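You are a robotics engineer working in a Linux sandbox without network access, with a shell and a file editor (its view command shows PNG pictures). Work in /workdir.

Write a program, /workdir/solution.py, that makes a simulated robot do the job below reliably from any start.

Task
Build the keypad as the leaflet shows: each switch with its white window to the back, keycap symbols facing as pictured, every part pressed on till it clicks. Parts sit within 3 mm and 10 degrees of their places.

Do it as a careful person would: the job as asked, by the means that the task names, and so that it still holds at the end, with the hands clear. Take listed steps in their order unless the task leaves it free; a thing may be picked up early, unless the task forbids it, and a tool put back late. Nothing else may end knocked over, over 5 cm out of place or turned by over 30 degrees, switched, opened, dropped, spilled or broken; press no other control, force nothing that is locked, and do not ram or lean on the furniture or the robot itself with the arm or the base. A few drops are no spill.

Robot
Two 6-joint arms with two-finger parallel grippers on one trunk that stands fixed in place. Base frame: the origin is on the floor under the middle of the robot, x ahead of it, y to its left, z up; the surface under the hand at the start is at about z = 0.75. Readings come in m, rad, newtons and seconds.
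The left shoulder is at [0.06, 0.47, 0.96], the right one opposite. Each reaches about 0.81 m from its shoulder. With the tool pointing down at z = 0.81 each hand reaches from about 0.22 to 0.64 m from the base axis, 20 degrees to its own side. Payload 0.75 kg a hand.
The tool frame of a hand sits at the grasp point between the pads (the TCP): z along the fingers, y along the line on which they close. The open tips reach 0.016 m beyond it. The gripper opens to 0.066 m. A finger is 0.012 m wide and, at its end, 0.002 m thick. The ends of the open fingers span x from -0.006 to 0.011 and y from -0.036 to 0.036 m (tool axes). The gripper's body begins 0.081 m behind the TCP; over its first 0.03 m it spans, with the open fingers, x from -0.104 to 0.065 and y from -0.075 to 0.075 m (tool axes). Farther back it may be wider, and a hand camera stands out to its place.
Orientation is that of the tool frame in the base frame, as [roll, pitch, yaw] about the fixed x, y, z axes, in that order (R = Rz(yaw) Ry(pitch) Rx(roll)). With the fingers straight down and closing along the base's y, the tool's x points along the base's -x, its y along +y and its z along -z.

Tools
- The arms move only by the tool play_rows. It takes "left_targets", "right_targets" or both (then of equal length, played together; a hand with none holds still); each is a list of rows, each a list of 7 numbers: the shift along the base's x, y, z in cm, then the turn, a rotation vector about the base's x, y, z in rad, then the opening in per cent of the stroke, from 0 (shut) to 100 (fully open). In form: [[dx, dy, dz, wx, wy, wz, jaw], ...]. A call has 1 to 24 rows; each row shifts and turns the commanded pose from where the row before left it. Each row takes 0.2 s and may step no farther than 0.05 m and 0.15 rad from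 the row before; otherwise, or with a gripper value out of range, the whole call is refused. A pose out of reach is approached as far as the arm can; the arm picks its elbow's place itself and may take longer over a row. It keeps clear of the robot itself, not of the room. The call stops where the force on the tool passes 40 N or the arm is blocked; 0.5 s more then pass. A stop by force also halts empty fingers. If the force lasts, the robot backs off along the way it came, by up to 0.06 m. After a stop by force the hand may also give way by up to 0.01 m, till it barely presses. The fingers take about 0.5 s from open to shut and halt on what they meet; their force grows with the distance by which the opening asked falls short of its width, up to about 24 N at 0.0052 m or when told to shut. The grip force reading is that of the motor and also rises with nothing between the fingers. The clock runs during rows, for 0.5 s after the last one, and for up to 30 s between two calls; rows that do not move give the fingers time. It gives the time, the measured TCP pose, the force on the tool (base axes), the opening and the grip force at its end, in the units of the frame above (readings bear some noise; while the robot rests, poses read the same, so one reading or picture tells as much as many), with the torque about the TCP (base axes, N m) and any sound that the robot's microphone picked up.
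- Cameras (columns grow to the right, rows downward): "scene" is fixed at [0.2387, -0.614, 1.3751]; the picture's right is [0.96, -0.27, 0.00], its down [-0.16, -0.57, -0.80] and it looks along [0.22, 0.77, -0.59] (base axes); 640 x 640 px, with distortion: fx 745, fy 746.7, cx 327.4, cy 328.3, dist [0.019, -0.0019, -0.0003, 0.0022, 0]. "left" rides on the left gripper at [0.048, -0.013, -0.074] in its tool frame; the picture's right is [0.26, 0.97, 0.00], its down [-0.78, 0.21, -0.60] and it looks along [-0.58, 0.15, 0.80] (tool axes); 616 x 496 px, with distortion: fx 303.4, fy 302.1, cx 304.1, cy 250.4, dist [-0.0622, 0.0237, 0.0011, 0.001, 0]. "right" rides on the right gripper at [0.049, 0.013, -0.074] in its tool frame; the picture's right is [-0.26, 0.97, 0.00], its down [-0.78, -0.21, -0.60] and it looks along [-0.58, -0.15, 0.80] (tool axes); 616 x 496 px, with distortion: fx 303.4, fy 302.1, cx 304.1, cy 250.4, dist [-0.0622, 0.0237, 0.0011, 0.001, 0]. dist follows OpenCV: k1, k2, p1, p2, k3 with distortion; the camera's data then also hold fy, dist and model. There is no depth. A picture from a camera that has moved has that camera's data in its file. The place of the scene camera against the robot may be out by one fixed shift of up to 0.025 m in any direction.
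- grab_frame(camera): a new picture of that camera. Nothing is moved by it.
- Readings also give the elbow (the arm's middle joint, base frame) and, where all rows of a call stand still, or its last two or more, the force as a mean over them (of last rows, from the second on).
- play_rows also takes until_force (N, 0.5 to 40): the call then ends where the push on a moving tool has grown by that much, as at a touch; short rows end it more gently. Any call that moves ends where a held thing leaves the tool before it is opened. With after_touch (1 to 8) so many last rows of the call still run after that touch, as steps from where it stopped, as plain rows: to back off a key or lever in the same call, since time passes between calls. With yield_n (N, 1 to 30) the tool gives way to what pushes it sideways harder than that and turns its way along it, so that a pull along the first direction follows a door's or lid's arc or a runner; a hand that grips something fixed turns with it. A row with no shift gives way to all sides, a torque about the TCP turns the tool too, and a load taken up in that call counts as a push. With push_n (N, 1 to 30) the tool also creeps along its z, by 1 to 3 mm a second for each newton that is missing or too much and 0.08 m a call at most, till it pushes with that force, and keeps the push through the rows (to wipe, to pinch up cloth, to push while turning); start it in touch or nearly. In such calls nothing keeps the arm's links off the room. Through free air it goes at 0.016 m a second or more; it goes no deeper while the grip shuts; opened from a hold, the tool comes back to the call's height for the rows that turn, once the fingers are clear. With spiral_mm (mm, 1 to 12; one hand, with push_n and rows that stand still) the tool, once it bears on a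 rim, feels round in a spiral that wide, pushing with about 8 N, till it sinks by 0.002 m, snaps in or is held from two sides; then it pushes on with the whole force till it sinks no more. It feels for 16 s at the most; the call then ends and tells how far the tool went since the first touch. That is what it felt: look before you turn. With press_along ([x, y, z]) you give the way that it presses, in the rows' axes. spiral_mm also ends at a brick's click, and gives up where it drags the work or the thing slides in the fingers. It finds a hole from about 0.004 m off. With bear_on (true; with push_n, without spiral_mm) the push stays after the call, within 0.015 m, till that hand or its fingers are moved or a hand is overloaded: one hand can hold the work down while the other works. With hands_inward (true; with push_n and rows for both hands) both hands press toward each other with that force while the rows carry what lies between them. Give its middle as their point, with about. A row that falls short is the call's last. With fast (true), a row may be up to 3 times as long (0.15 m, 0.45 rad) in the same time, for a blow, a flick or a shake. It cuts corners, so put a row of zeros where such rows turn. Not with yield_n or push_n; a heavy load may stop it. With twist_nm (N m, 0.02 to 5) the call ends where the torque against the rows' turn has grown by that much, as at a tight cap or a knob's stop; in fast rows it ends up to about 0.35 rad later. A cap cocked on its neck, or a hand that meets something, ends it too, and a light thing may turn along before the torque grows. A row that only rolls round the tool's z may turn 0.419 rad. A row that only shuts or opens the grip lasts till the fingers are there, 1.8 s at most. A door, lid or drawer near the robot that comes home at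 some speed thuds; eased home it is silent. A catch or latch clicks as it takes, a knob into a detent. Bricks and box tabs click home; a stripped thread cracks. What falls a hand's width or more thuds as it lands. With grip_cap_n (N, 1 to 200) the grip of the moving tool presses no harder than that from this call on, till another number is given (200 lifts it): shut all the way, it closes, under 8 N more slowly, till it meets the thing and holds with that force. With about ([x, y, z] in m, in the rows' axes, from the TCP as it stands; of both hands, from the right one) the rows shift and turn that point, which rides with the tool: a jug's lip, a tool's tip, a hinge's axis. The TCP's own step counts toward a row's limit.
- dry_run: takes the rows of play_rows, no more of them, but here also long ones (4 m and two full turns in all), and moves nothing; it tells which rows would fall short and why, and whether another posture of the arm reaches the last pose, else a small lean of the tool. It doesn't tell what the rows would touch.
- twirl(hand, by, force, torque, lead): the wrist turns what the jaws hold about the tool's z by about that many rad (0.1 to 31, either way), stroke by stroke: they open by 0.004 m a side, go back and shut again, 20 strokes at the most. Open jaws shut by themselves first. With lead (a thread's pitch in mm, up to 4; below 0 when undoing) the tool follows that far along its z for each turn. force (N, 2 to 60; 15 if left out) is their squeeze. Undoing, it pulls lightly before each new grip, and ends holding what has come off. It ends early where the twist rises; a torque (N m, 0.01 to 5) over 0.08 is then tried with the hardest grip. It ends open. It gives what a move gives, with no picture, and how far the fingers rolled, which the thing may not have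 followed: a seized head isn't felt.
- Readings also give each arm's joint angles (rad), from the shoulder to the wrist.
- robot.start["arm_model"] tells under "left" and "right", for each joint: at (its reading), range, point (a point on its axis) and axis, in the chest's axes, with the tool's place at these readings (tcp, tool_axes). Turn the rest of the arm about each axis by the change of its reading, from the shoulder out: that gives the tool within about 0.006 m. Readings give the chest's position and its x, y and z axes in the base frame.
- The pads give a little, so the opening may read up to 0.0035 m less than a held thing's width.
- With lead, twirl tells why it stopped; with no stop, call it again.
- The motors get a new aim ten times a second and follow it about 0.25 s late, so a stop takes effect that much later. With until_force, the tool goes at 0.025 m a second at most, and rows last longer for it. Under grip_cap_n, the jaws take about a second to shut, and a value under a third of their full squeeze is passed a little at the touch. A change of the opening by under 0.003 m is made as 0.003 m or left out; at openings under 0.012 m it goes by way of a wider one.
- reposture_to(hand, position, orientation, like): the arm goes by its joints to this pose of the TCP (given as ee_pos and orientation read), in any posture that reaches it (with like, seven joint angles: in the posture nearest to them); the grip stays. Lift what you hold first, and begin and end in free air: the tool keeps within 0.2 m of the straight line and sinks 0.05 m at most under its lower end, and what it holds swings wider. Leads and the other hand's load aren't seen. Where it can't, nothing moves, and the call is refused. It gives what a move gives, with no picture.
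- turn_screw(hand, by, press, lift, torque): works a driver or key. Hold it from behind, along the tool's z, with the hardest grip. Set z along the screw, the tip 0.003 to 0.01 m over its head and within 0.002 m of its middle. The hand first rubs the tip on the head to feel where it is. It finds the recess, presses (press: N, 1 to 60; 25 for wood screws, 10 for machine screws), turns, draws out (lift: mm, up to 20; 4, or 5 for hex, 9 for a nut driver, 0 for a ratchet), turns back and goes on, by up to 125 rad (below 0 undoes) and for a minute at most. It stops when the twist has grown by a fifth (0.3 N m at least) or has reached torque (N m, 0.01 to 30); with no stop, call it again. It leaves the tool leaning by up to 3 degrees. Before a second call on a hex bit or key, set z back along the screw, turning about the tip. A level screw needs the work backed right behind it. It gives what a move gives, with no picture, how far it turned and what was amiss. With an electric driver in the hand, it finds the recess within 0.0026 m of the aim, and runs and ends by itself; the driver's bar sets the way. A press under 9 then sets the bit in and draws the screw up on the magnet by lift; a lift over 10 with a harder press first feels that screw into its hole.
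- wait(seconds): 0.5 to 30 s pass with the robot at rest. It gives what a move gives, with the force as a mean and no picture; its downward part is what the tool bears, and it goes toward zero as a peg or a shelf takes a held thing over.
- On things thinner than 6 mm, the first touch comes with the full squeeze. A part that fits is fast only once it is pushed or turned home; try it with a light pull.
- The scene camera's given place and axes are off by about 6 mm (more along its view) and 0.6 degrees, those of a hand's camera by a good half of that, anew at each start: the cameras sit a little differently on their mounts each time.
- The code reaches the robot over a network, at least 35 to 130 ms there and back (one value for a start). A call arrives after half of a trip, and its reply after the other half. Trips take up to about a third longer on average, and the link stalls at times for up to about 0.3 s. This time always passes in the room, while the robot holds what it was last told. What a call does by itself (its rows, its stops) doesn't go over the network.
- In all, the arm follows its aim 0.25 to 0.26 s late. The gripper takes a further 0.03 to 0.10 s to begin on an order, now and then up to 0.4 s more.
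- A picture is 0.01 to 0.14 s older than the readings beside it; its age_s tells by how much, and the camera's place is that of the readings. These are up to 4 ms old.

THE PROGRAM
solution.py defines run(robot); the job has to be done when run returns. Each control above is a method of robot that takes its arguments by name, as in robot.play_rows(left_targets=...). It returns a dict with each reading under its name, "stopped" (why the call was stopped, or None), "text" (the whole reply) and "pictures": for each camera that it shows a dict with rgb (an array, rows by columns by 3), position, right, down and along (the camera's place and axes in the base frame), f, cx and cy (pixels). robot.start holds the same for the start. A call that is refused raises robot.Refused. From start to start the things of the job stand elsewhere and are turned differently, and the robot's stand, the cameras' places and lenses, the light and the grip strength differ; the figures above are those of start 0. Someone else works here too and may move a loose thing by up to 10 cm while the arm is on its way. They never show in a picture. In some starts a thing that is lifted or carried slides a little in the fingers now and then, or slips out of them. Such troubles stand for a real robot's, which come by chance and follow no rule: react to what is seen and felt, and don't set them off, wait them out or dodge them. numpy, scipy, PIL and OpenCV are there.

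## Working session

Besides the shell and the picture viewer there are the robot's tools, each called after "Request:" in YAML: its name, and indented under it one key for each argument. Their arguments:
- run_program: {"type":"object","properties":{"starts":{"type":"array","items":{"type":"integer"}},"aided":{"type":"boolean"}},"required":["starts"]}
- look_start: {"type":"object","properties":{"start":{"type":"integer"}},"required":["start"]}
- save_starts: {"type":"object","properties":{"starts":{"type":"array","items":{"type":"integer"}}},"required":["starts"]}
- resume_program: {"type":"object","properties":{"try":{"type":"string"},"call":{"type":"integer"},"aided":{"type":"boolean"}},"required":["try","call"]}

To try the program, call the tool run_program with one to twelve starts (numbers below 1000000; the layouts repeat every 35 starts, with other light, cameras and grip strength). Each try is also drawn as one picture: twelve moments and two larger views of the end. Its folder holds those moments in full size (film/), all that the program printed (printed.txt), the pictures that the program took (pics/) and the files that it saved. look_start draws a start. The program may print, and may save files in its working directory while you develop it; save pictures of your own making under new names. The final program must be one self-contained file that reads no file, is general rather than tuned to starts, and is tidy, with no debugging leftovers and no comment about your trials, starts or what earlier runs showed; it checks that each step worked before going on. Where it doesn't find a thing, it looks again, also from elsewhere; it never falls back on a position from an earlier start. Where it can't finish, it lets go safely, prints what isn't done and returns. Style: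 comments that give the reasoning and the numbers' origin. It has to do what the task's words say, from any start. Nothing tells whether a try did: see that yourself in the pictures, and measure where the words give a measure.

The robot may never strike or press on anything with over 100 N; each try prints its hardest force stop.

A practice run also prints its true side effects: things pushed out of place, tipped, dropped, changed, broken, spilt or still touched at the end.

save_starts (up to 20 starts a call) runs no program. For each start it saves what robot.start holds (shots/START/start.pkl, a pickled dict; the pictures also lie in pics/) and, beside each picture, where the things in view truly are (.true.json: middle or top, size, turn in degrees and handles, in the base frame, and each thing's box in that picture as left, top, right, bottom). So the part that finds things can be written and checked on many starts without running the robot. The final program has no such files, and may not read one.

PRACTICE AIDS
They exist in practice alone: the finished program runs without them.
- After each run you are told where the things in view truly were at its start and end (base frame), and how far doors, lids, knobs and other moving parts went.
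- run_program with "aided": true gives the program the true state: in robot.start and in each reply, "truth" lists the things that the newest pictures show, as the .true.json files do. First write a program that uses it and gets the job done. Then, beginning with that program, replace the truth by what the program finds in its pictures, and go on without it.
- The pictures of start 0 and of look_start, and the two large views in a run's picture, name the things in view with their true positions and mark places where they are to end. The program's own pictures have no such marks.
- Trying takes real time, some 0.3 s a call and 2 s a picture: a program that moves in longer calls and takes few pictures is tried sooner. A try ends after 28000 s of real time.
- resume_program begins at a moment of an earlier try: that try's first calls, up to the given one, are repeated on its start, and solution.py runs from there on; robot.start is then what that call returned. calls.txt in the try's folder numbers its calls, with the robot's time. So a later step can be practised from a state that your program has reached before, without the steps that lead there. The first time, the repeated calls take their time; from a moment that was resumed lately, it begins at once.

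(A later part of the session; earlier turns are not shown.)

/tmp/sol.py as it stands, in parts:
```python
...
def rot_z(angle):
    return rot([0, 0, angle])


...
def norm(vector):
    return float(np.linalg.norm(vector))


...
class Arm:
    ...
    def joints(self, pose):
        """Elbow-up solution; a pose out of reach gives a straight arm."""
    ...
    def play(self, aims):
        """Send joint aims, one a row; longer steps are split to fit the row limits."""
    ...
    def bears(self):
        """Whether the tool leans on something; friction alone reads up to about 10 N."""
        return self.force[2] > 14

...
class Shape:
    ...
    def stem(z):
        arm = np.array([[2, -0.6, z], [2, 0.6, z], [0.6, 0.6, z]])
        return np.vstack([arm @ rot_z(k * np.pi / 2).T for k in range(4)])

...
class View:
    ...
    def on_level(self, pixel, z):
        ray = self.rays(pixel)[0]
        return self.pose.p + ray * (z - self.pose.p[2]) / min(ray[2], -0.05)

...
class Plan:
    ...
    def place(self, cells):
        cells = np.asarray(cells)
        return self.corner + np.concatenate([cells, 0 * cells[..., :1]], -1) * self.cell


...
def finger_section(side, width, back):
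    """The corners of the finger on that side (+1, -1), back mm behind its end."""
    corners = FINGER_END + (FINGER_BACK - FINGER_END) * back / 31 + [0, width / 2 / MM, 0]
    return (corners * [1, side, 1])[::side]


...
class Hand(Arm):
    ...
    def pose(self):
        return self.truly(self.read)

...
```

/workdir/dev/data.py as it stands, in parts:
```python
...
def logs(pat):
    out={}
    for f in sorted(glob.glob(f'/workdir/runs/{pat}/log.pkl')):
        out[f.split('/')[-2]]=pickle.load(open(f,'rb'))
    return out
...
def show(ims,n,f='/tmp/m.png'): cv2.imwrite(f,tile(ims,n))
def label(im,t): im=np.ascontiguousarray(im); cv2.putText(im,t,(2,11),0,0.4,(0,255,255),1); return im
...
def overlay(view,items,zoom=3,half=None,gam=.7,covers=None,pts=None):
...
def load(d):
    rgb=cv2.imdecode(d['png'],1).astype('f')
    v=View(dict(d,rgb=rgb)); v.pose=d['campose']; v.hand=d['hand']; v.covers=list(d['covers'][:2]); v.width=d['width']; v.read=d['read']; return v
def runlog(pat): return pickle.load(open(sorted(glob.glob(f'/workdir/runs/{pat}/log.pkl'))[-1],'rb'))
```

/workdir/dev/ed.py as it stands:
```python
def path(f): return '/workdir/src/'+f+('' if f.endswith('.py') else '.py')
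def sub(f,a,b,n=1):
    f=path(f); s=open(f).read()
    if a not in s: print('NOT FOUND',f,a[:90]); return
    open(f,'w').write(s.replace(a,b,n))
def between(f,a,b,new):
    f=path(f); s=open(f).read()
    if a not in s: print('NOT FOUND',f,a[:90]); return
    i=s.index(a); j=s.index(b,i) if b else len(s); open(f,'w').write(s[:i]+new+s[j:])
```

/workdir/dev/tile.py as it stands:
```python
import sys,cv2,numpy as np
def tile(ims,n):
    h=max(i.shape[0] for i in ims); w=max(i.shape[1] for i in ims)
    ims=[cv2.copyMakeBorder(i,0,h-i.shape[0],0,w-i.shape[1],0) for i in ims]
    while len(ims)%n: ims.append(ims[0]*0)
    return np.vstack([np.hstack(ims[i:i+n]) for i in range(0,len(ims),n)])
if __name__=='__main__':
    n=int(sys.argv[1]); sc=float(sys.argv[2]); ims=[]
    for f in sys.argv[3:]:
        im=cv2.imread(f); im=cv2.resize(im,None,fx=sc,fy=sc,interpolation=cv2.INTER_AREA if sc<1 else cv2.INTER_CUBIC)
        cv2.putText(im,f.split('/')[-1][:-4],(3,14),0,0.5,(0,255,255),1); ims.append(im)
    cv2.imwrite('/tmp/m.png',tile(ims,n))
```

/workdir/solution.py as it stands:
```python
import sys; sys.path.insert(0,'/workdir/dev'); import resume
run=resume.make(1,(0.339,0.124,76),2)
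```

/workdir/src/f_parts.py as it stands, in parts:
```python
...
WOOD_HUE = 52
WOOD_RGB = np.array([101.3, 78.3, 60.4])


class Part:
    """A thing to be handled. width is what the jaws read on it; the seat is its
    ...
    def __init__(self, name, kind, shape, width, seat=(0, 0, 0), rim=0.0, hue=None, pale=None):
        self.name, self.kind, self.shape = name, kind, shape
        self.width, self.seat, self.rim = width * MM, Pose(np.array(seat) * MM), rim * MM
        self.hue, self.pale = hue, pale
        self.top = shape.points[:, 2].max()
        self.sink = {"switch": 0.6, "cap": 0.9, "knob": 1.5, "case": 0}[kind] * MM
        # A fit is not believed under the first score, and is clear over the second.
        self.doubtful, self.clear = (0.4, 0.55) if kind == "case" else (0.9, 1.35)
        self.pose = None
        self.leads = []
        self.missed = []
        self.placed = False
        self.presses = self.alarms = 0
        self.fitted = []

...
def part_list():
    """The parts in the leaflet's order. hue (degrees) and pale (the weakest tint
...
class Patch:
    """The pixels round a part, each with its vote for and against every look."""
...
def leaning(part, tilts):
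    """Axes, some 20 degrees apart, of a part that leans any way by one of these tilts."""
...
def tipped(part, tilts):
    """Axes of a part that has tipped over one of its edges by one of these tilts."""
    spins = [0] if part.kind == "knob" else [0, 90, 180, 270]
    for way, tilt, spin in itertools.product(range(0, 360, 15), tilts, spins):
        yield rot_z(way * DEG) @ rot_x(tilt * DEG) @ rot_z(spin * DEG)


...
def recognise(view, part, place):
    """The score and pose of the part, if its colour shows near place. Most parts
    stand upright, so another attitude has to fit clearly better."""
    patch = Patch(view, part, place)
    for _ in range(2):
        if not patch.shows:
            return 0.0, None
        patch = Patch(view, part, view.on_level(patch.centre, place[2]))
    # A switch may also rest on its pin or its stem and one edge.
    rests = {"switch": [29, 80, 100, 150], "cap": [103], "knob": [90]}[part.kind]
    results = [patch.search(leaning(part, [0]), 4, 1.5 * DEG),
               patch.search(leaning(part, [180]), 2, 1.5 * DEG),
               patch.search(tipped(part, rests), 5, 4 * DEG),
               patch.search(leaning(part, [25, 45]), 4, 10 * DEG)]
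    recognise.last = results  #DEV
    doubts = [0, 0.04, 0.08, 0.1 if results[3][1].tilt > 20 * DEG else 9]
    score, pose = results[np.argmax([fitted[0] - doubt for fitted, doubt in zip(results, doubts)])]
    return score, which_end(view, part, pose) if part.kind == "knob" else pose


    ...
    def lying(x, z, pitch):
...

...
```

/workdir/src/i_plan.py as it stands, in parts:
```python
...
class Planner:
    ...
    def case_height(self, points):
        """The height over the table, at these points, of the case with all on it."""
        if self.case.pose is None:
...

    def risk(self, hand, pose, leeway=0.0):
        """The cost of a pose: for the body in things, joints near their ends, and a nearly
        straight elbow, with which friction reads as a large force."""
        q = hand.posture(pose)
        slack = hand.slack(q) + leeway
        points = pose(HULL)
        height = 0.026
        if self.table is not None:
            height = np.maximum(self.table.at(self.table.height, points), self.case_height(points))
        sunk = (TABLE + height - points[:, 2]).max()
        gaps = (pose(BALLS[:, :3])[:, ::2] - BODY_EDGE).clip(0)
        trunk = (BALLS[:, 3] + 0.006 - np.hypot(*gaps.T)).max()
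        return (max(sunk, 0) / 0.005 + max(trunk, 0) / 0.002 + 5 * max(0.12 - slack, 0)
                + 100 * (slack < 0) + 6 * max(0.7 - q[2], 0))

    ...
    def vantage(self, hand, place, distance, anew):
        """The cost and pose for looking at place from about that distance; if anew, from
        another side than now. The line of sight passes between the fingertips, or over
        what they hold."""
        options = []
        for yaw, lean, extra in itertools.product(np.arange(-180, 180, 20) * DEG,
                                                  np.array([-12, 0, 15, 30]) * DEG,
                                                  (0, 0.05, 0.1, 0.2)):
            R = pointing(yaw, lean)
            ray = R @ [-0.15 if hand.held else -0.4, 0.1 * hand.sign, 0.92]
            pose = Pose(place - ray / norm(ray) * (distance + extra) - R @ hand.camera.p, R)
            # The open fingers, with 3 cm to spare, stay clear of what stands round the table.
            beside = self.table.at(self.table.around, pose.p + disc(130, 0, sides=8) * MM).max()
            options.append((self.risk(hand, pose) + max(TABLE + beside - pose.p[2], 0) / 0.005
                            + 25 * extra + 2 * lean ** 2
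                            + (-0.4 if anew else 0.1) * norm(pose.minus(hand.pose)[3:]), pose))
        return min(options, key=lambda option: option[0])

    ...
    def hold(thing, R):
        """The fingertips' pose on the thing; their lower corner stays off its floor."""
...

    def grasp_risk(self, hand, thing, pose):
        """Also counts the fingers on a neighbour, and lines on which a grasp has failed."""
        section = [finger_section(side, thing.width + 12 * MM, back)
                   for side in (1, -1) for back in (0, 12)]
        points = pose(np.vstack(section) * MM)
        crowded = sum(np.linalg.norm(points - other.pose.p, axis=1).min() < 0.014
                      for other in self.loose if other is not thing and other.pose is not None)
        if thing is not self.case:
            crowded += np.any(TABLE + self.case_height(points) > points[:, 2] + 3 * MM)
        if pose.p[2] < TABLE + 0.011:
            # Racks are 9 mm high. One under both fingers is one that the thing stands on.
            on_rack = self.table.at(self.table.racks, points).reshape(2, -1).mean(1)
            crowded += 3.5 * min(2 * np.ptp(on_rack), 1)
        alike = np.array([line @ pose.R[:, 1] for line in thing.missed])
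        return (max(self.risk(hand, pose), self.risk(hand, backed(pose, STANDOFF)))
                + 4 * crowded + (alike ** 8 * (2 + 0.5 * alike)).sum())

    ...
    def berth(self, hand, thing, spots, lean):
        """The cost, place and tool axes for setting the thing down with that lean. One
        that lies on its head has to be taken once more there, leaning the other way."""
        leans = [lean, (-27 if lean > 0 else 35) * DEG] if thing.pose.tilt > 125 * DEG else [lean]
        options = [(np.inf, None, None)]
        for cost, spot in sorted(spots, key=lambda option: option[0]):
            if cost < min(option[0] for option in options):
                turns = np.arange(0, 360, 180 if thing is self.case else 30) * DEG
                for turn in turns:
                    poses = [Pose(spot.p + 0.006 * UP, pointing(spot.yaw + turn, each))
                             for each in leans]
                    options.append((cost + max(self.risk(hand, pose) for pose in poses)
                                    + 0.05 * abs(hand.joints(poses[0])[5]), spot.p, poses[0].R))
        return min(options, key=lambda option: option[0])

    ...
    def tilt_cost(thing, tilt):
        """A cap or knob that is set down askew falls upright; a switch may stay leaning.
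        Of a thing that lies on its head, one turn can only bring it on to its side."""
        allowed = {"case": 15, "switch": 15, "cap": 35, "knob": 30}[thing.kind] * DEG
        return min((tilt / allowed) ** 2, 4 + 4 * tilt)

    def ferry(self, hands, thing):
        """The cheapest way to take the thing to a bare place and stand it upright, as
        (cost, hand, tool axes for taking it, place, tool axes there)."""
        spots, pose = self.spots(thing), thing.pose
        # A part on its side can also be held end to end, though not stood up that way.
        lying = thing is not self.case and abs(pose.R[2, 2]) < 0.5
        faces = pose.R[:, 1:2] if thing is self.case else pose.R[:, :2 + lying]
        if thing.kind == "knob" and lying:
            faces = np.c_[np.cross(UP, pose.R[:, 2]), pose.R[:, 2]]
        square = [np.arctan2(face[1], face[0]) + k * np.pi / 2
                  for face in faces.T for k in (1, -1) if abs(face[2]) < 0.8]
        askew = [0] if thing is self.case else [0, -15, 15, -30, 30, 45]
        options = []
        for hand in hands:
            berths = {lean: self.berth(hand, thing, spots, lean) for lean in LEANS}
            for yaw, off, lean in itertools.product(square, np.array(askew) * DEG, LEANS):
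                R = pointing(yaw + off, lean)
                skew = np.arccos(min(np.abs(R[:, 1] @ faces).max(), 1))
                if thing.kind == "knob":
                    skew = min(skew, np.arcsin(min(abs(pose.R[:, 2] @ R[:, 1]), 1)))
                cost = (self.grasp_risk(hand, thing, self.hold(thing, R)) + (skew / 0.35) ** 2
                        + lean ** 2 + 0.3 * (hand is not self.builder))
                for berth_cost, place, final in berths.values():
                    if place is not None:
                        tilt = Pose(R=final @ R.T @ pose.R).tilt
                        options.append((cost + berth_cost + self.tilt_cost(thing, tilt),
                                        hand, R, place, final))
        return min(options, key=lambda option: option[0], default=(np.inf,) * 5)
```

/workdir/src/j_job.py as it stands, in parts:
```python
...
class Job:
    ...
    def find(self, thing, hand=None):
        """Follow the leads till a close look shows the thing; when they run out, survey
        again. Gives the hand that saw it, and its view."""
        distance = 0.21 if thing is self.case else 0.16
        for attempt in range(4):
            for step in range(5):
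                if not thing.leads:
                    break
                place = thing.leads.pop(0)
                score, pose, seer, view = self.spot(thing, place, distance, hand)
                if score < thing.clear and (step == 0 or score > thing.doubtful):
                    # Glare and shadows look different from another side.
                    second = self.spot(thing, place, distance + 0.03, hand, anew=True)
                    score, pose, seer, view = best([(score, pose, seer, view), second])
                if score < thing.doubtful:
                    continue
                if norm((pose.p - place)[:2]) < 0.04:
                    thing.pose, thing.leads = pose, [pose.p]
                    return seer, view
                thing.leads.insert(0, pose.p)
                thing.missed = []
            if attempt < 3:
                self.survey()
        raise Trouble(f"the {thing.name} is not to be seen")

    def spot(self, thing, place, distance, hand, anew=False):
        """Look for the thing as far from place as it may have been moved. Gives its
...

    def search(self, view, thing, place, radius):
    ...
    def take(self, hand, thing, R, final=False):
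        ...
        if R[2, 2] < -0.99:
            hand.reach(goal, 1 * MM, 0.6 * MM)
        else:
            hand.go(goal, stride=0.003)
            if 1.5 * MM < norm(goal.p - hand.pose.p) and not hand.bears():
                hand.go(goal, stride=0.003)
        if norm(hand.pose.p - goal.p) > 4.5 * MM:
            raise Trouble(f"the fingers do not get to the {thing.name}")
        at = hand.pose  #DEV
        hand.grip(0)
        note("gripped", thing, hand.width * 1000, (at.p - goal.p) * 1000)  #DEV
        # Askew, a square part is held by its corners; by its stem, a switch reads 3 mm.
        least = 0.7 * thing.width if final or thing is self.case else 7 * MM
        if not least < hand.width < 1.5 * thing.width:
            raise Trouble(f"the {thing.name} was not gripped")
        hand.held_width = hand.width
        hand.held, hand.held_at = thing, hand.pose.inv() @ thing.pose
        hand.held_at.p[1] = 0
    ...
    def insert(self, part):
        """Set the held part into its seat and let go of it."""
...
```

```bash
cd /workdir && python - <<'E'
import sys; sys.path.insert(0,'dev')
from data import *
L=runlog('053_start178'); ims=[]
for i in (30,31,35,37,38,39,40,41,42,47):
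    d=L[i]; im=cv2.imdecode(d['png'],1)[:,:,::-1]; im=(255*(im/255.)**.7).astype('uint8')
    ims.append(label(cv2.resize(im,(370,298)),f"{i} {d['truth'].get('orange switch',{}).get('centre')}"))
show(ims,5,'/tmp/m.png')
print([(i,d['truth']['orange switch']['centre']) for i,d in enumerate(L) if i in (39,40,41,45,50,60,100)])
E
grep -n -A9 "v39 track" runs/053_start178/trace.txt | cut -c1-200
```

```text
[(39, [0.297, 0.138, 0.758]), (40, [0.163, -0.192, 0.758]), (41, [0.163, -0.192, 0.758]), (45, [0.163, -0.192, 0.758]), (50, [0.163, -0.192, 0.758]), (60, [0.163, -0.192, 0.758]), (100, [0.163, -0.192, 0.758])]
134:381s v39 track orange switch 1.81 [290.4 137.5 760.5] y17 T93 ERR [-6.6 -0.5  2.5] y-91 T90
135-   # l 4 [  2.3  -8.5 -12.6] -> [288.4 138.9 760.4] F [-6.8  9.7 10.9] w 32.6 aim-q [  2.2  -1.7 -21.    4.3  -3.5 -14.8]   
136-   # l 2 [ 2.4 -1.3 -4.2] -> [288.  138.  759.2] F [-13.7  17.2  22.8] w 31.7 aim-q [ -0.1   2.6 -20.6  -3.1  -9.5 -10.3]   
137-   # l 2 [0. 0. 0.] -> [290.9 135.1 753.5] F [-3.9  4.8  2.9] w 0.0 aim-q [ -0.7 -31.8   0.4   4.4   7.4  -2.6]   
138-385s v39 gripped orange switch 0.0 [-2.4  1.8  3.3]
139-385s v39 SETBACK the orange switch was not gripped
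140-   # l 1 [ 1.7 -1.8 -2.7] -> [291.3 134.8 752.6] F [-7.   9.   8.5] w 0.0 aim-q [  1.  -24.4  -3.4  -1.   -1.4   4.1]   
141-   # l 2 [0. 0. 0.] -> [293.5 134.  752.6] F [-4.2  6.9  7.2] w 10.1 aim-q [  5.  -26.8   0.2  -6.2   2.1  17.1]   
142-   # l 6 [ 4.   0.7 45.6] -> [293.7 135.4 788.2] F [ 0.  -0.2 -5.8] w 10.1 aim-q [ -4.2 -48.   -7.9   2.   17.3  10.4]   
143-   # l 6 [ 46.1 -46.7  78. ] -> [343.4  90.7 868.3] F [-5.7  9.5 -0.1] w 66.1 aim-q [  4.3 -13.  -15.1  -5.4   8.   -4.5]   
```

```bash
cd /workdir && python - <<'E'
import sys; sys.path.insert(0,'dev')
from data import *
from j_job import *
L=runlog('053_start178'); part=part_list()[1]
good=[n for n in L[14]['notes'] if n[0]=='track'][0][3]; print(good.R[:,2].round(2).tolist())
ims=[]
for i in (13,16,19,22,25,26,29,33,37):
    v=load(L[i]); n=L[i]['notes'][0]; s,p=recognise(v,part,np.array([.297,.138,.758]))
    patch=Patch(v,part,v.on_level(Patch(v,part,n[3].p).centre,.758))
    t=patch.search([good.R@rot_z(k*np.pi/2) for k in range(4)],4,4*DEG)
    print(i,'logged',round(n[2],2),n[3].R[:,2].round(2).tolist(),'| classes',[round(r[0],2) for r in recognise.last],'| true start',round(t[0],2),t[1].R[:,2].round(2).tolist())
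    ims+=[cv2.resize(overlay(v,[(part.shape,q)],5,22),(190,190)) for q in (n[3],t[1])]
show(ims,10,'/tmp/m.png')
E
```

```text
[0.97, 0.25, 0.02]
13 logged 1.53 [-0.5, -0.13, -0.85] | classes [-0.31, 0.24, 1.64, 0.88] | true start 1.98 [0.97, 0.25, -0.0]
16 logged 1.84 [-0.52, -0.14, -0.84] | classes [-0.49, 0.62, 1.82, 0.91] | true start 2.19 [0.97, 0.25, -0.01]
19 logged 2.04 [0.95, 0.25, -0.19] | classes [-0.27, 0.16, 2.12, 1.04] | true start 2.0 [0.97, 0.24, 0.01]
22 logged 1.62 [0.95, 0.26, -0.16] | classes [0.34, -0.05, 1.63, 0.78] | true start 1.65 [0.96, 0.26, -0.04]
25 logged 0.95 [-0.57, 0.0, 0.82] | classes [0.49, -0.08, 0.93, 0.97] | true start 1.15 [0.96, 0.27, -0.03]
26 logged 1.62 [0.95, 0.27, 0.14] | classes [0.08, 0.2, 1.56, 1.04] | true start 1.87 [0.96, 0.27, 0.0]
29 logged 1.47 [0.97, 0.24, -0.11] | classes [1.01, -0.0, 1.4, 1.14] | true start 1.58 [0.97, 0.25, -0.02]
33 logged 1.65 [0.96, 0.25, 0.14] | classes [-0.7, -0.35, 1.72, 0.72] | true start 2.27 [0.97, 0.25, -0.01]
37 logged 1.87 [0.97, 0.24, -0.07] | classes [-0.31, -0.46, 1.62, 0.61] | true start 2.01 [0.96, 0.27, -0.01]
```

```bash
cd /workdir && cat > dev/lying0.py <<'E'
"""Collect views of tipped switches and caps from the logs."""
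import sys,collections; sys.path.insert(0,'/workdir/dev')
from data import *
from j_job import *
out=[]; C=collections.Counter()
for f in sorted(glob.glob('/workdir/runs/0[2345]*/log.pkl')):
    if int(f.split('/')[3][:3])<27: continue
    L=pickle.load(open(f,'rb')); seen=set()
    for i,d in enumerate(L):
        for n in d['notes']:
            t=d['truth'].get(n[1])
            if n[0]=='spot' and n[1] not in('case','knob') and n[3] is not None and t and t['tilt']>15 and norm(n[3].p-t['centre'])<.03:
                out.append((f.split('/')[3],i,n[1],n[2],n[3],t,{k:v for k,v in d.items() if k!='table'}))
                key=(n[1],tuple(t['centre']))
                if key not in seen: seen.add(key); C[n[1].split()[1],t['tilt']]+=1
pickle.dump(out,open('/tmp/lying.pkl','wb')); print(len(out)); print(sorted(C.items()))
E
python dev/lying0.py
```

```text
181
[(('cap', 26), 1), (('cap', 39), 2), (('cap', 41), 3), (('cap', 46), 2), (('cap', 53), 3), (('cap', 104), 11), (('cap', 180), 12), (('switch', 23), 3), (('switch', 25), 17), (('switch', 33), 40), (('switch', 34), 1), (('switch', 48), 1), (('switch', 51), 2), (('switch', 79), 6), (('switch', 81), 1), (('switch', 90), 2), (('switch', 101), 5), (('switch', 106), 4)]
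```

```bash
cd /workdir && cat > dev/lying1.py <<'E'
import sys,time; sys.path.insert(0,'/workdir/dev')
from data import *
from j_job import *
from multiprocessing import Pool
D=[d for d in pickle.load(open('/tmp/lying.pkl','rb')) if 'switch' in d[2]]; P={p.name:p for p in part_list()}
def one(k):
    run,i,name,s0,p0,t,d=D[k]; v=load(d); part=P[name]; place=np.r_[p0.p[:2],t['centre'][2]]
    s,p=recognise(v,part,place)
    if p is None: return None
    old=recognise.last
    patch=Patch(v,part,place)
    for _ in range(2): patch=Patch(v,part,v.on_level(patch.centre,place[2]))
    R=[old[0],old[1],old[3],patch.search(tipped(part,[29]),4,4*DEG),patch.search(tipped(part,[80,90,103]),6,4*DEG),patch.search(tipped(part,[150]),2,4*DEG)]
    return run,i,t['tilt'],(s,p.tilt/DEG),[(r[0],r[1].tilt/DEG) for r in R]
if __name__=='__main__':
    with Pool(2) as pool: O=[o for o in pool.map(one,range(len(D))) if o]
    pickle.dump(O,open('/tmp/ly1.pkl','wb')); bad=[0,0]
    for run,i,T,(s,t),R in O:
        doubts=[0,.04,.1 if R[2][1]>20 else 9,.08,.08,.25]; n=R[np.argmax([r[0]-d for r,d in zip(R,doubts)])]
        a,b=abs(t-T)>18,abs(n[1]-T)>18; bad[0]+=a; bad[1]+=b
        if a or b: print(run,i,'T',T,'old %.2f/%.0f'%(s,t),'new %.2f/%.0f'%n,' '.join('%.2f/%.0f'%r for r in R))
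    print(len(O),bad)
E
time python dev/lying1.py
```

```text
033_start43 77 T 101 old 1.64/80 new 2.27/101 -0.39/0 -0.97/180 0.84/53 0.28/32 2.27/101 0.33/151
036_start91 16 T 101 old 1.18/28 new 1.15/31 0.93/0 -0.05/180 1.19/19 1.15/31 0.99/102 0.23/150
036_start91 18 T 101 old 1.37/81 new 1.71/94 -0.09/0 -0.50/180 0.72/49 0.28/29 1.71/94 0.43/149
053_start178 13 T 90 old 1.64/151 new 2.06/104 -0.31/0 0.24/180 0.88/51 0.24/30 2.06/104 1.64/151
053_start178 16 T 90 old 1.82/147 new 2.18/91 -0.49/0 0.62/180 0.91/59 0.05/30 2.18/91 1.82/147
053_start178 25 T 90 old 0.97/34 new 1.09/93 0.49/0 -0.08/180 0.97/34 0.93/31 1.09/93 0.17/150
134 [np.int64(6), np.int64(1)]
real	1m9.420s
user	2m15.518s
sys	0m0.549s
```

```bash
cd /workdir/dev && python - <<'E'
from ed import *
between('f_parts','''    # A switch may also rest on its pin or its stem and one edge.''','''    return score, which_end''','''    results = [(0, patch.search(leaning(part, [0]), 4, 1.5 * DEG)),
               (0.04, patch.search(leaning(part, [180]), 2, 1.5 * DEG)),
               (0.08, patch.search(tipped(part, SIDE_TILTS[part.kind]), 6, 4 * DEG))]
    if part.kind == "switch":
        # It may also rest on one edge and its pin or, seldom, its stem.
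        results += [(0.08, patch.search(tipped(part, [29]), 4, 4 * DEG)),
                    (0.25, patch.search(tipped(part, [150]), 2, 4 * DEG))]
    propped = patch.search(leaning(part, [25, 45]), 4, 10 * DEG)
    if propped[1].tilt > 20 * DEG:
        results.append((0.1, propped))
    recognise.last = results  #DEV
    _, (score, pose) = max(results, key=lambda result: result[1][0] - result[0])
''')
sub('f_parts','''    """The score and pose of the part, if its colour shows near place. Most parts
    stand upright, so another attitude has to fit clearly better."""''','''    """The score and pose of the part, if its colour shows near place. Most parts
    stand upright, so each other attitude has to fit better by a margin."""''')
sub('f_parts','''WOOD_RGB = np.array([101.3, 78.3, 60.4])
''','''WOOD_RGB = np.array([101.3, 78.3, 60.4])
# The tilts (degrees) at which a part comes to rest on its side.
SIDE_TILTS = {"switch": [80, 90, 103], "cap": [103], "knob": [90]}
''')
sub('j_job','''                if score < thing.clear and (step == 0 or score > thing.doubtful):
                    # Glare and shadows look different from another side.
''','''                unclear = score < thing.clear or pose.tilt > 45 * DEG
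                if unclear and (step == 0 or score > thing.doubtful):
                    # Glare, shadows and a part that lies over look different from another side.
''')
sub('i_plan','''    def grasp_risk(self, hand, thing, pose):
        """Also counts the fingers on a neighbour, and lines on which a grasp has failed."""
''','''    def in_case(self, points):
        return np.any(points[:, 2] < TABLE + self.case_height(points) - 2 * MM)

    def grasp_risk(self, hand, thing, pose):
        """Also counts the fingers on a neighbour, the case between camera and thing, and
        lines on which a grasp has failed."""
''')
sub('i_plan','''            crowded += np.any(TABLE + self.case_height(points) > points[:, 2] + 3 * MM)
''','''            wide = [finger_section(side, thing.width + 18 * MM, back)
                    for side in (1, -1) for back in (0, 10, 20, 30)]
            sight = np.linspace(thing.pose.p, pose(hand.camera.p), 25)
            crowded += (1.0 * self.in_case(points) + 0.7 * self.in_case(pose(np.vstack(wide) * MM))
                        + 2.0 * self.in_case(sight))
''')
sub('i_plan','''                cost = (self.grasp_risk(hand, thing, self.hold(thing, R)) + (skew / 0.35) ** 2
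                        + lean ** 2 + 0.3 * (hand is not self.builder))
''','''                # Upright grasps are the surest, so each miss counts against leaning.
                cost = (self.grasp_risk(hand, thing, self.hold(thing, R)) + (skew / 0.35) ** 2
                        + lean ** 2 * (1 + 3 * len(thing.missed))
                        + 0.3 * (hand is not self.builder))
''')
sub('j_job','''        at = hand.pose  #DEV
''','''        if hand.bears():
            # A finger that slips off an edge under load would flick the thing away.
            hand.play([hand.q + SAG])
        at = hand.pose  #DEV
''')
E
sed -n '/^def recognise/,/^def follow/p' ../src/f_parts.py; grep -n "np.any(points\|case_height" ../src/*.py
```

```text
def recognise(view, part, place):
    """The score and pose of the part, if its colour shows near place. Most parts
    stand upright, so each other attitude has to fit better by a margin."""
    patch = Patch(view, part, place)
    for _ in range(2):
        if not patch.shows:
            return 0.0, None
        patch = Patch(view, part, view.on_level(patch.centre, place[2]))
    results = [(0, patch.search(leaning(part, [0]), 4, 1.5 * DEG)),
               (0.04, patch.search(leaning(part, [180]), 2, 1.5 * DEG)),
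               (0.08, patch.search(tipped(part, SIDE_TILTS[part.kind]), 6, 4 * DEG))]
    if part.kind == "switch":
        # It may also rest on one edge and its pin or, seldom, its stem.
        results += [(0.08, patch.search(tipped(part, [29]), 4, 4 * DEG)),
                    (0.25, patch.search(tipped(part, [150]), 2, 4 * DEG))]
    propped = patch.search(leaning(part, [25, 45]), 4, 10 * DEG)
    if propped[1].tilt > 20 * DEG:
        results.append((0.1, propped))
    recognise.last = results  #DEV
    _, (score, pose) = max(results, key=lambda result: result[1][0] - result[0])
    return score, which_end(view, part, pose) if part.kind == "knob" else pose


def follow(view, part):
../src/i_plan.py:47:    def case_height(self, points):
../src/i_plan.py:62:            height = np.maximum(self.table.at(self.table.height, points), self.case_height(points))
../src/i_plan.py:120:        return np.any(points[:, 2] < TABLE + self.case_height(points) - 2 * MM)
../src/j_job.py:127:        places += [other for other in raised if self.plan.case_height(other[None]).any()]
```

```bash
cd /workdir/dev && python - <<'E'
from ed import *
sub('i_plan','''        return np.any(points[:, 2] < TABLE + self.case_height(points) - 2 * MM)
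''','''        height = self.case_height(points)
        return np.any((height > 0) & (points[:, 2] < TABLE + height - 2 * MM))
''')
sub('i_plan','''            options.append((self.risk(hand, pose) + max(TABLE + beside - pose.p[2], 0) / 0.005
                            + 25 * extra + 2 * lean ** 2
''','''            hidden = self.in_case(np.linspace(place - 5 * MM * UP, pose(hand.camera.p), 40))
            options.append((self.risk(hand, pose) + max(TABLE + beside - pose.p[2], 0) / 0.005
                            + 25 * extra + 2 * lean ** 2 + 2 * hidden
''')
sub('i_plan','''    def in_case(self, points):
        height = self.case_height(points)
        return np.any((height > 0) & (points[:, 2] < TABLE + height - 2 * MM))

''','')
sub('i_plan','''    def risk(self, hand, pose, leeway=0.0):''','''    def in_case(self, points):
        height = self.case_height(points)
        return np.any((height > 0) & (points[:, 2] < TABLE + height - 2 * MM))

    def risk(self, hand, pose, leeway=0.0):''')
E
cd .. && python dev/smoke.py 027_start47 2>&1 | tail -3 | cut -c1-200
```

```text
green cap 10.0 left y90/l-35 [420. 350. 750.] y30/l42 False [array([491.2, 148.1, 762. ])]
knob 0.4 left y120/l-15 [420. 350. 750.] y-30/l-15 False [array([570.9, 147.4, 762. ])]
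ok 2.6s
```

Request:
resume_program:
  try: "052_start178"
  call: 110
  aided: true

```text
start 178: the program ran to its end; ended at 402 s after 134 calls; force stops 0; side effects: none; picture: runs/054_start178/film.png
truly, at the start (base frame, m): keypad case middle [0.43, 0.06, 0.767], turned 125.0 degrees; blue key switch middle [0.274, 0.317, 0.759], turned -54.0 degrees; orange key switch middle [0.296, 0.163, 0.759], turned 126.0 degrees; purple key switch middle [0.509, 0.263, 0.759], turned -46.0 degrees; yellow keycap middle [0.469, -0.145, 0.755], turned 144.0 degrees; green keycap middle [0.512, 0.111, 0.755], turned 172.0 degrees; red keycap middle [0.305, 0.043, 0.755], turned 108.0 degrees; volume knob middle [0.408, 0.156, 0.758], turned 39.0 degrees; fuse middle [0.407, -0.253, 0.77], turned -90.0 degrees; preamp valve middle [0.477, -0.253, 0.789], turned -90.0 degrees; keycap rack middle [0.399, -0.07, 0.755], turned -90.0 degrees; fuse cap middle [0.407, -0.305, 0.78], turned -90.0 degrees; preamp valve middle [0.477, -0.305, 0.789], turned -90.0 degrees; power valve middle [0.549, -0.253, 0.8], turned -90.0 degrees; valve rack middle [0.477, -0.305, 0.76], turned -90.0 degrees; rectifier valve middle [0.549, -0.305, 0.804], turned -90.0 degrees
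truly, at the end (base frame, m): keypad case middle [0.338, 0.125, 0.767], turned 77.0 degrees; blue key switch middle [0.329, 0.088, 0.773], turned 78.0 degrees; orange key switch middle [0.333, 0.107, 0.773], turned 77.0 degrees; purple key switch middle [0.509, 0.263, 0.759], turned -46.0 degrees; yellow keycap middle [0.469, -0.145, 0.755], turned 144.0 degrees; green keycap middle [0.512, 0.111, 0.755], turned 172.0 degrees; red keycap middle [0.305, 0.043, 0.755], turned 108.0 degrees; volume knob middle [0.408, 0.156, 0.758], turned 39.0 degrees; red patch lead middle [0.335, 0.547, 0.754]; yellow power lead middle [0.233, 0.547, 0.752]; jack plug middle [0.365, 0.639, 0.757], turned 0.0 degrees; amplifier chassis middle [0.467, -0.59, 0.815], turned -90.0 degrees; pilot lamp lens middle [0.407, -0.357, 0.778], turned -90.0 degrees; preamp valve middle [0.477, -0.357, 0.789], turned -90.0 degrees; fuse cap middle [0.407, -0.305, 0.78], turned -90.0 degrees; pedalboard middle [0.47, 0.72, 0.797], turned -90.0 degrees
The keypad is built.
```

```bash
cd /workdir && grep -v "survey\|calibr\|level\|in hand\|track case\|gauge\|landed" runs/054_start178/out.txt | cut -c1-130 | sed -n 4,50p
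```

```text
244s v12 spot case 0.65 [339.2 122.5 771.8] y75 T0 ERR [ 0.2 -0.5 -0.2] y-2 T0
247s v13 spot orange switch 2.13 [295.6 137.1 757.9] y-166 T104 ERR [-1.4 -0.9 -0.1] y86 T90
254s v14 spot orange switch 1.42 [294.8 138.  762. ] y105 T102 ERR [-2.2 -0.   4. ] y-3 T90
254s v14 ferry orange switch 9.7 left y179/l-0 -> [430. 360. 750.] y-150/l-35
257s v15 track orange switch 1.3 [295.3 136.7 761.3] y105 T104 ERR [-1.7 -1.3  3.3] y-3 T90
259s v16 track orange switch 1.29 [294.4 135.9 758.9] y106 T105 ERR [-2.6 -2.1  0.9] y-2 T90
262s v16 gripped orange switch 14.8 [ 0.1  0.7 -0.1]
271s v16 set down orange switch [ 1.  -0.1 -1.8] [-7.6  3.2 12.7] 70.89
277s v17 spot orange switch 1.85 [435.3 377.5 761.9] y134 T104 ERR [-0.7 -2.5  4.9] y-4 T106
286s v18 spot orange switch 2.14 [437.2 379.  758.9] y-133 T103 ERR [ 1.2 -1.   1.9] y89 T106
286s v18 ferry orange switch 10.7 left y-134/l-0 -> [410. 340. 750.] y30/l-35
294s v19 track orange switch 1.67 [434.4 375.8 759.6] y44 T108 ERR [-1.6 -4.2  2.6] y-94 T106
295s v20 track orange switch 1.63 [434.3 377.9 762. ] y133 T109 ERR [-1.7 -2.1  5. ] y-5 T106
298s v20 gripped orange switch 14.2 [-0.6  0.2  0. ]
308s v20 set down orange switch [-0.5  0.8  6.3] [-8.9  2.5 12.8] 73.31
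315s v21 spot orange switch 1.64 [410.1 330.4 763.8] y-68 T104 ERR [-0.9 -1.6  6.8] y-3 T106
322s v22 spot orange switch 1.96 [407.4 329.2 760.2] y-65 T91 ERR [-3.6 -2.8  3.2] y-0 T106
322s v22 ferry orange switch 3.9 left y-157/l-35 -> [430. 420. 750.] y30/l42
326s v23 track orange switch 1.76 [410.8 315.4 760.9] y26 T100 ERR [ -0.2 -16.6   3.9] y91 T106
328s v24 track orange switch 1.92 [413.  316.9 757.7] y23 T103 ERR [  2.  -15.1   0.7] y88 T106
332s v24 gripped orange switch 14.4 [-0.1 -0.5 -0.1]
344s v24 set down orange switch [0.9 0.4 2.4] [-8.4  2.2 14.1] 25.29
350s v25 spot orange switch 1.73 [420.1 424.8 761.4] y122 T30 ERR [ 4.1 -5.2  3.4] y-2 T33
356s v26 track orange switch 1.71 [420.3 414.5 759.6] y120 T29 ERR [  4.3 -15.5   1.6] y-4 T33
357s v27 track orange switch 1.7 [420.3 415.7 759.5] y121 T32 ERR [  4.3 -14.3   1.5] y-3 T33
360s v27 floor -0.23 [-19.2   0.7  24.6]
363s v27 gripped orange switch 14.6 [0.1 0.2 1.4]
386s v31 inspect orange switch 1.52 [0.3 0.  1.8] [-1.4  0.1 -0.2] TRUE [0.3 0.8 2. ] y1 T0
393s v31 press 14.0 [-5.3  7.2 26.4] [335.4 104.7 782.4] SNAP
396s v32 inspect orange switch 1.56 [ 0.3 -0.   1. ] [-1.2  0.6  0.4] TRUE [0.3 0.8 1. ] y0 T0
396s v32 SEATED orange switch TRUE [0.3 0.8 1. ] y0 T0
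402s v32 MB 424
```

```bash
cd /workdir/dev && python - <<'E'
from ed import *
sub('f_parts','self.presses = self.alarms = 0','self.moves = self.presses = self.alarms = 0')
sub('j_job','''        thing.missed = []

    def let_go''','''        thing.missed, thing.moves = [], thing.moves + 1

    def let_go''')
sub('i_plan','''        options = [(np.inf, None, None)]
        for cost, spot''','''        # One that still lies over after a move is turned another way, to offer other grasps.
        wrist = 2 * np.sin(2.4 * thing.moves) * (thing.pose.tilt > 45 * DEG)
        options = [(np.inf, None, None)]
        for cost, spot''')
sub('i_plan','''                                    + 0.05 * abs(hand.joints(poses[0])[5]), spot.p, poses[0].R))''',
'''                                    + 0.05 * abs(hand.joints(poses[0])[5] - wrist)
                                    + 0.3 * lean ** 2, spot.p, poses[0].R))''')
sub('i_plan','''        return min((tilt / allowed) ** 2, 4 + 4 * tilt)''','''        falls_to = 90 * DEG if 60 * DEG < tilt < 110 * DEG else tilt
        return min((tilt / allowed) ** 2, 4 + 4 * falls_to)''')
E
cd .. && python dev/smoke.py 027_start47 2>&1 | tail -1 | cut -c1-200; python dev/build.py && python -c "import solution" && cp solution.py dev/good5.py
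```

```text
ok 2.7s
/workdir/solution.py 2169 lines; long: []
used once: ['__call__', '__matmul__']
```

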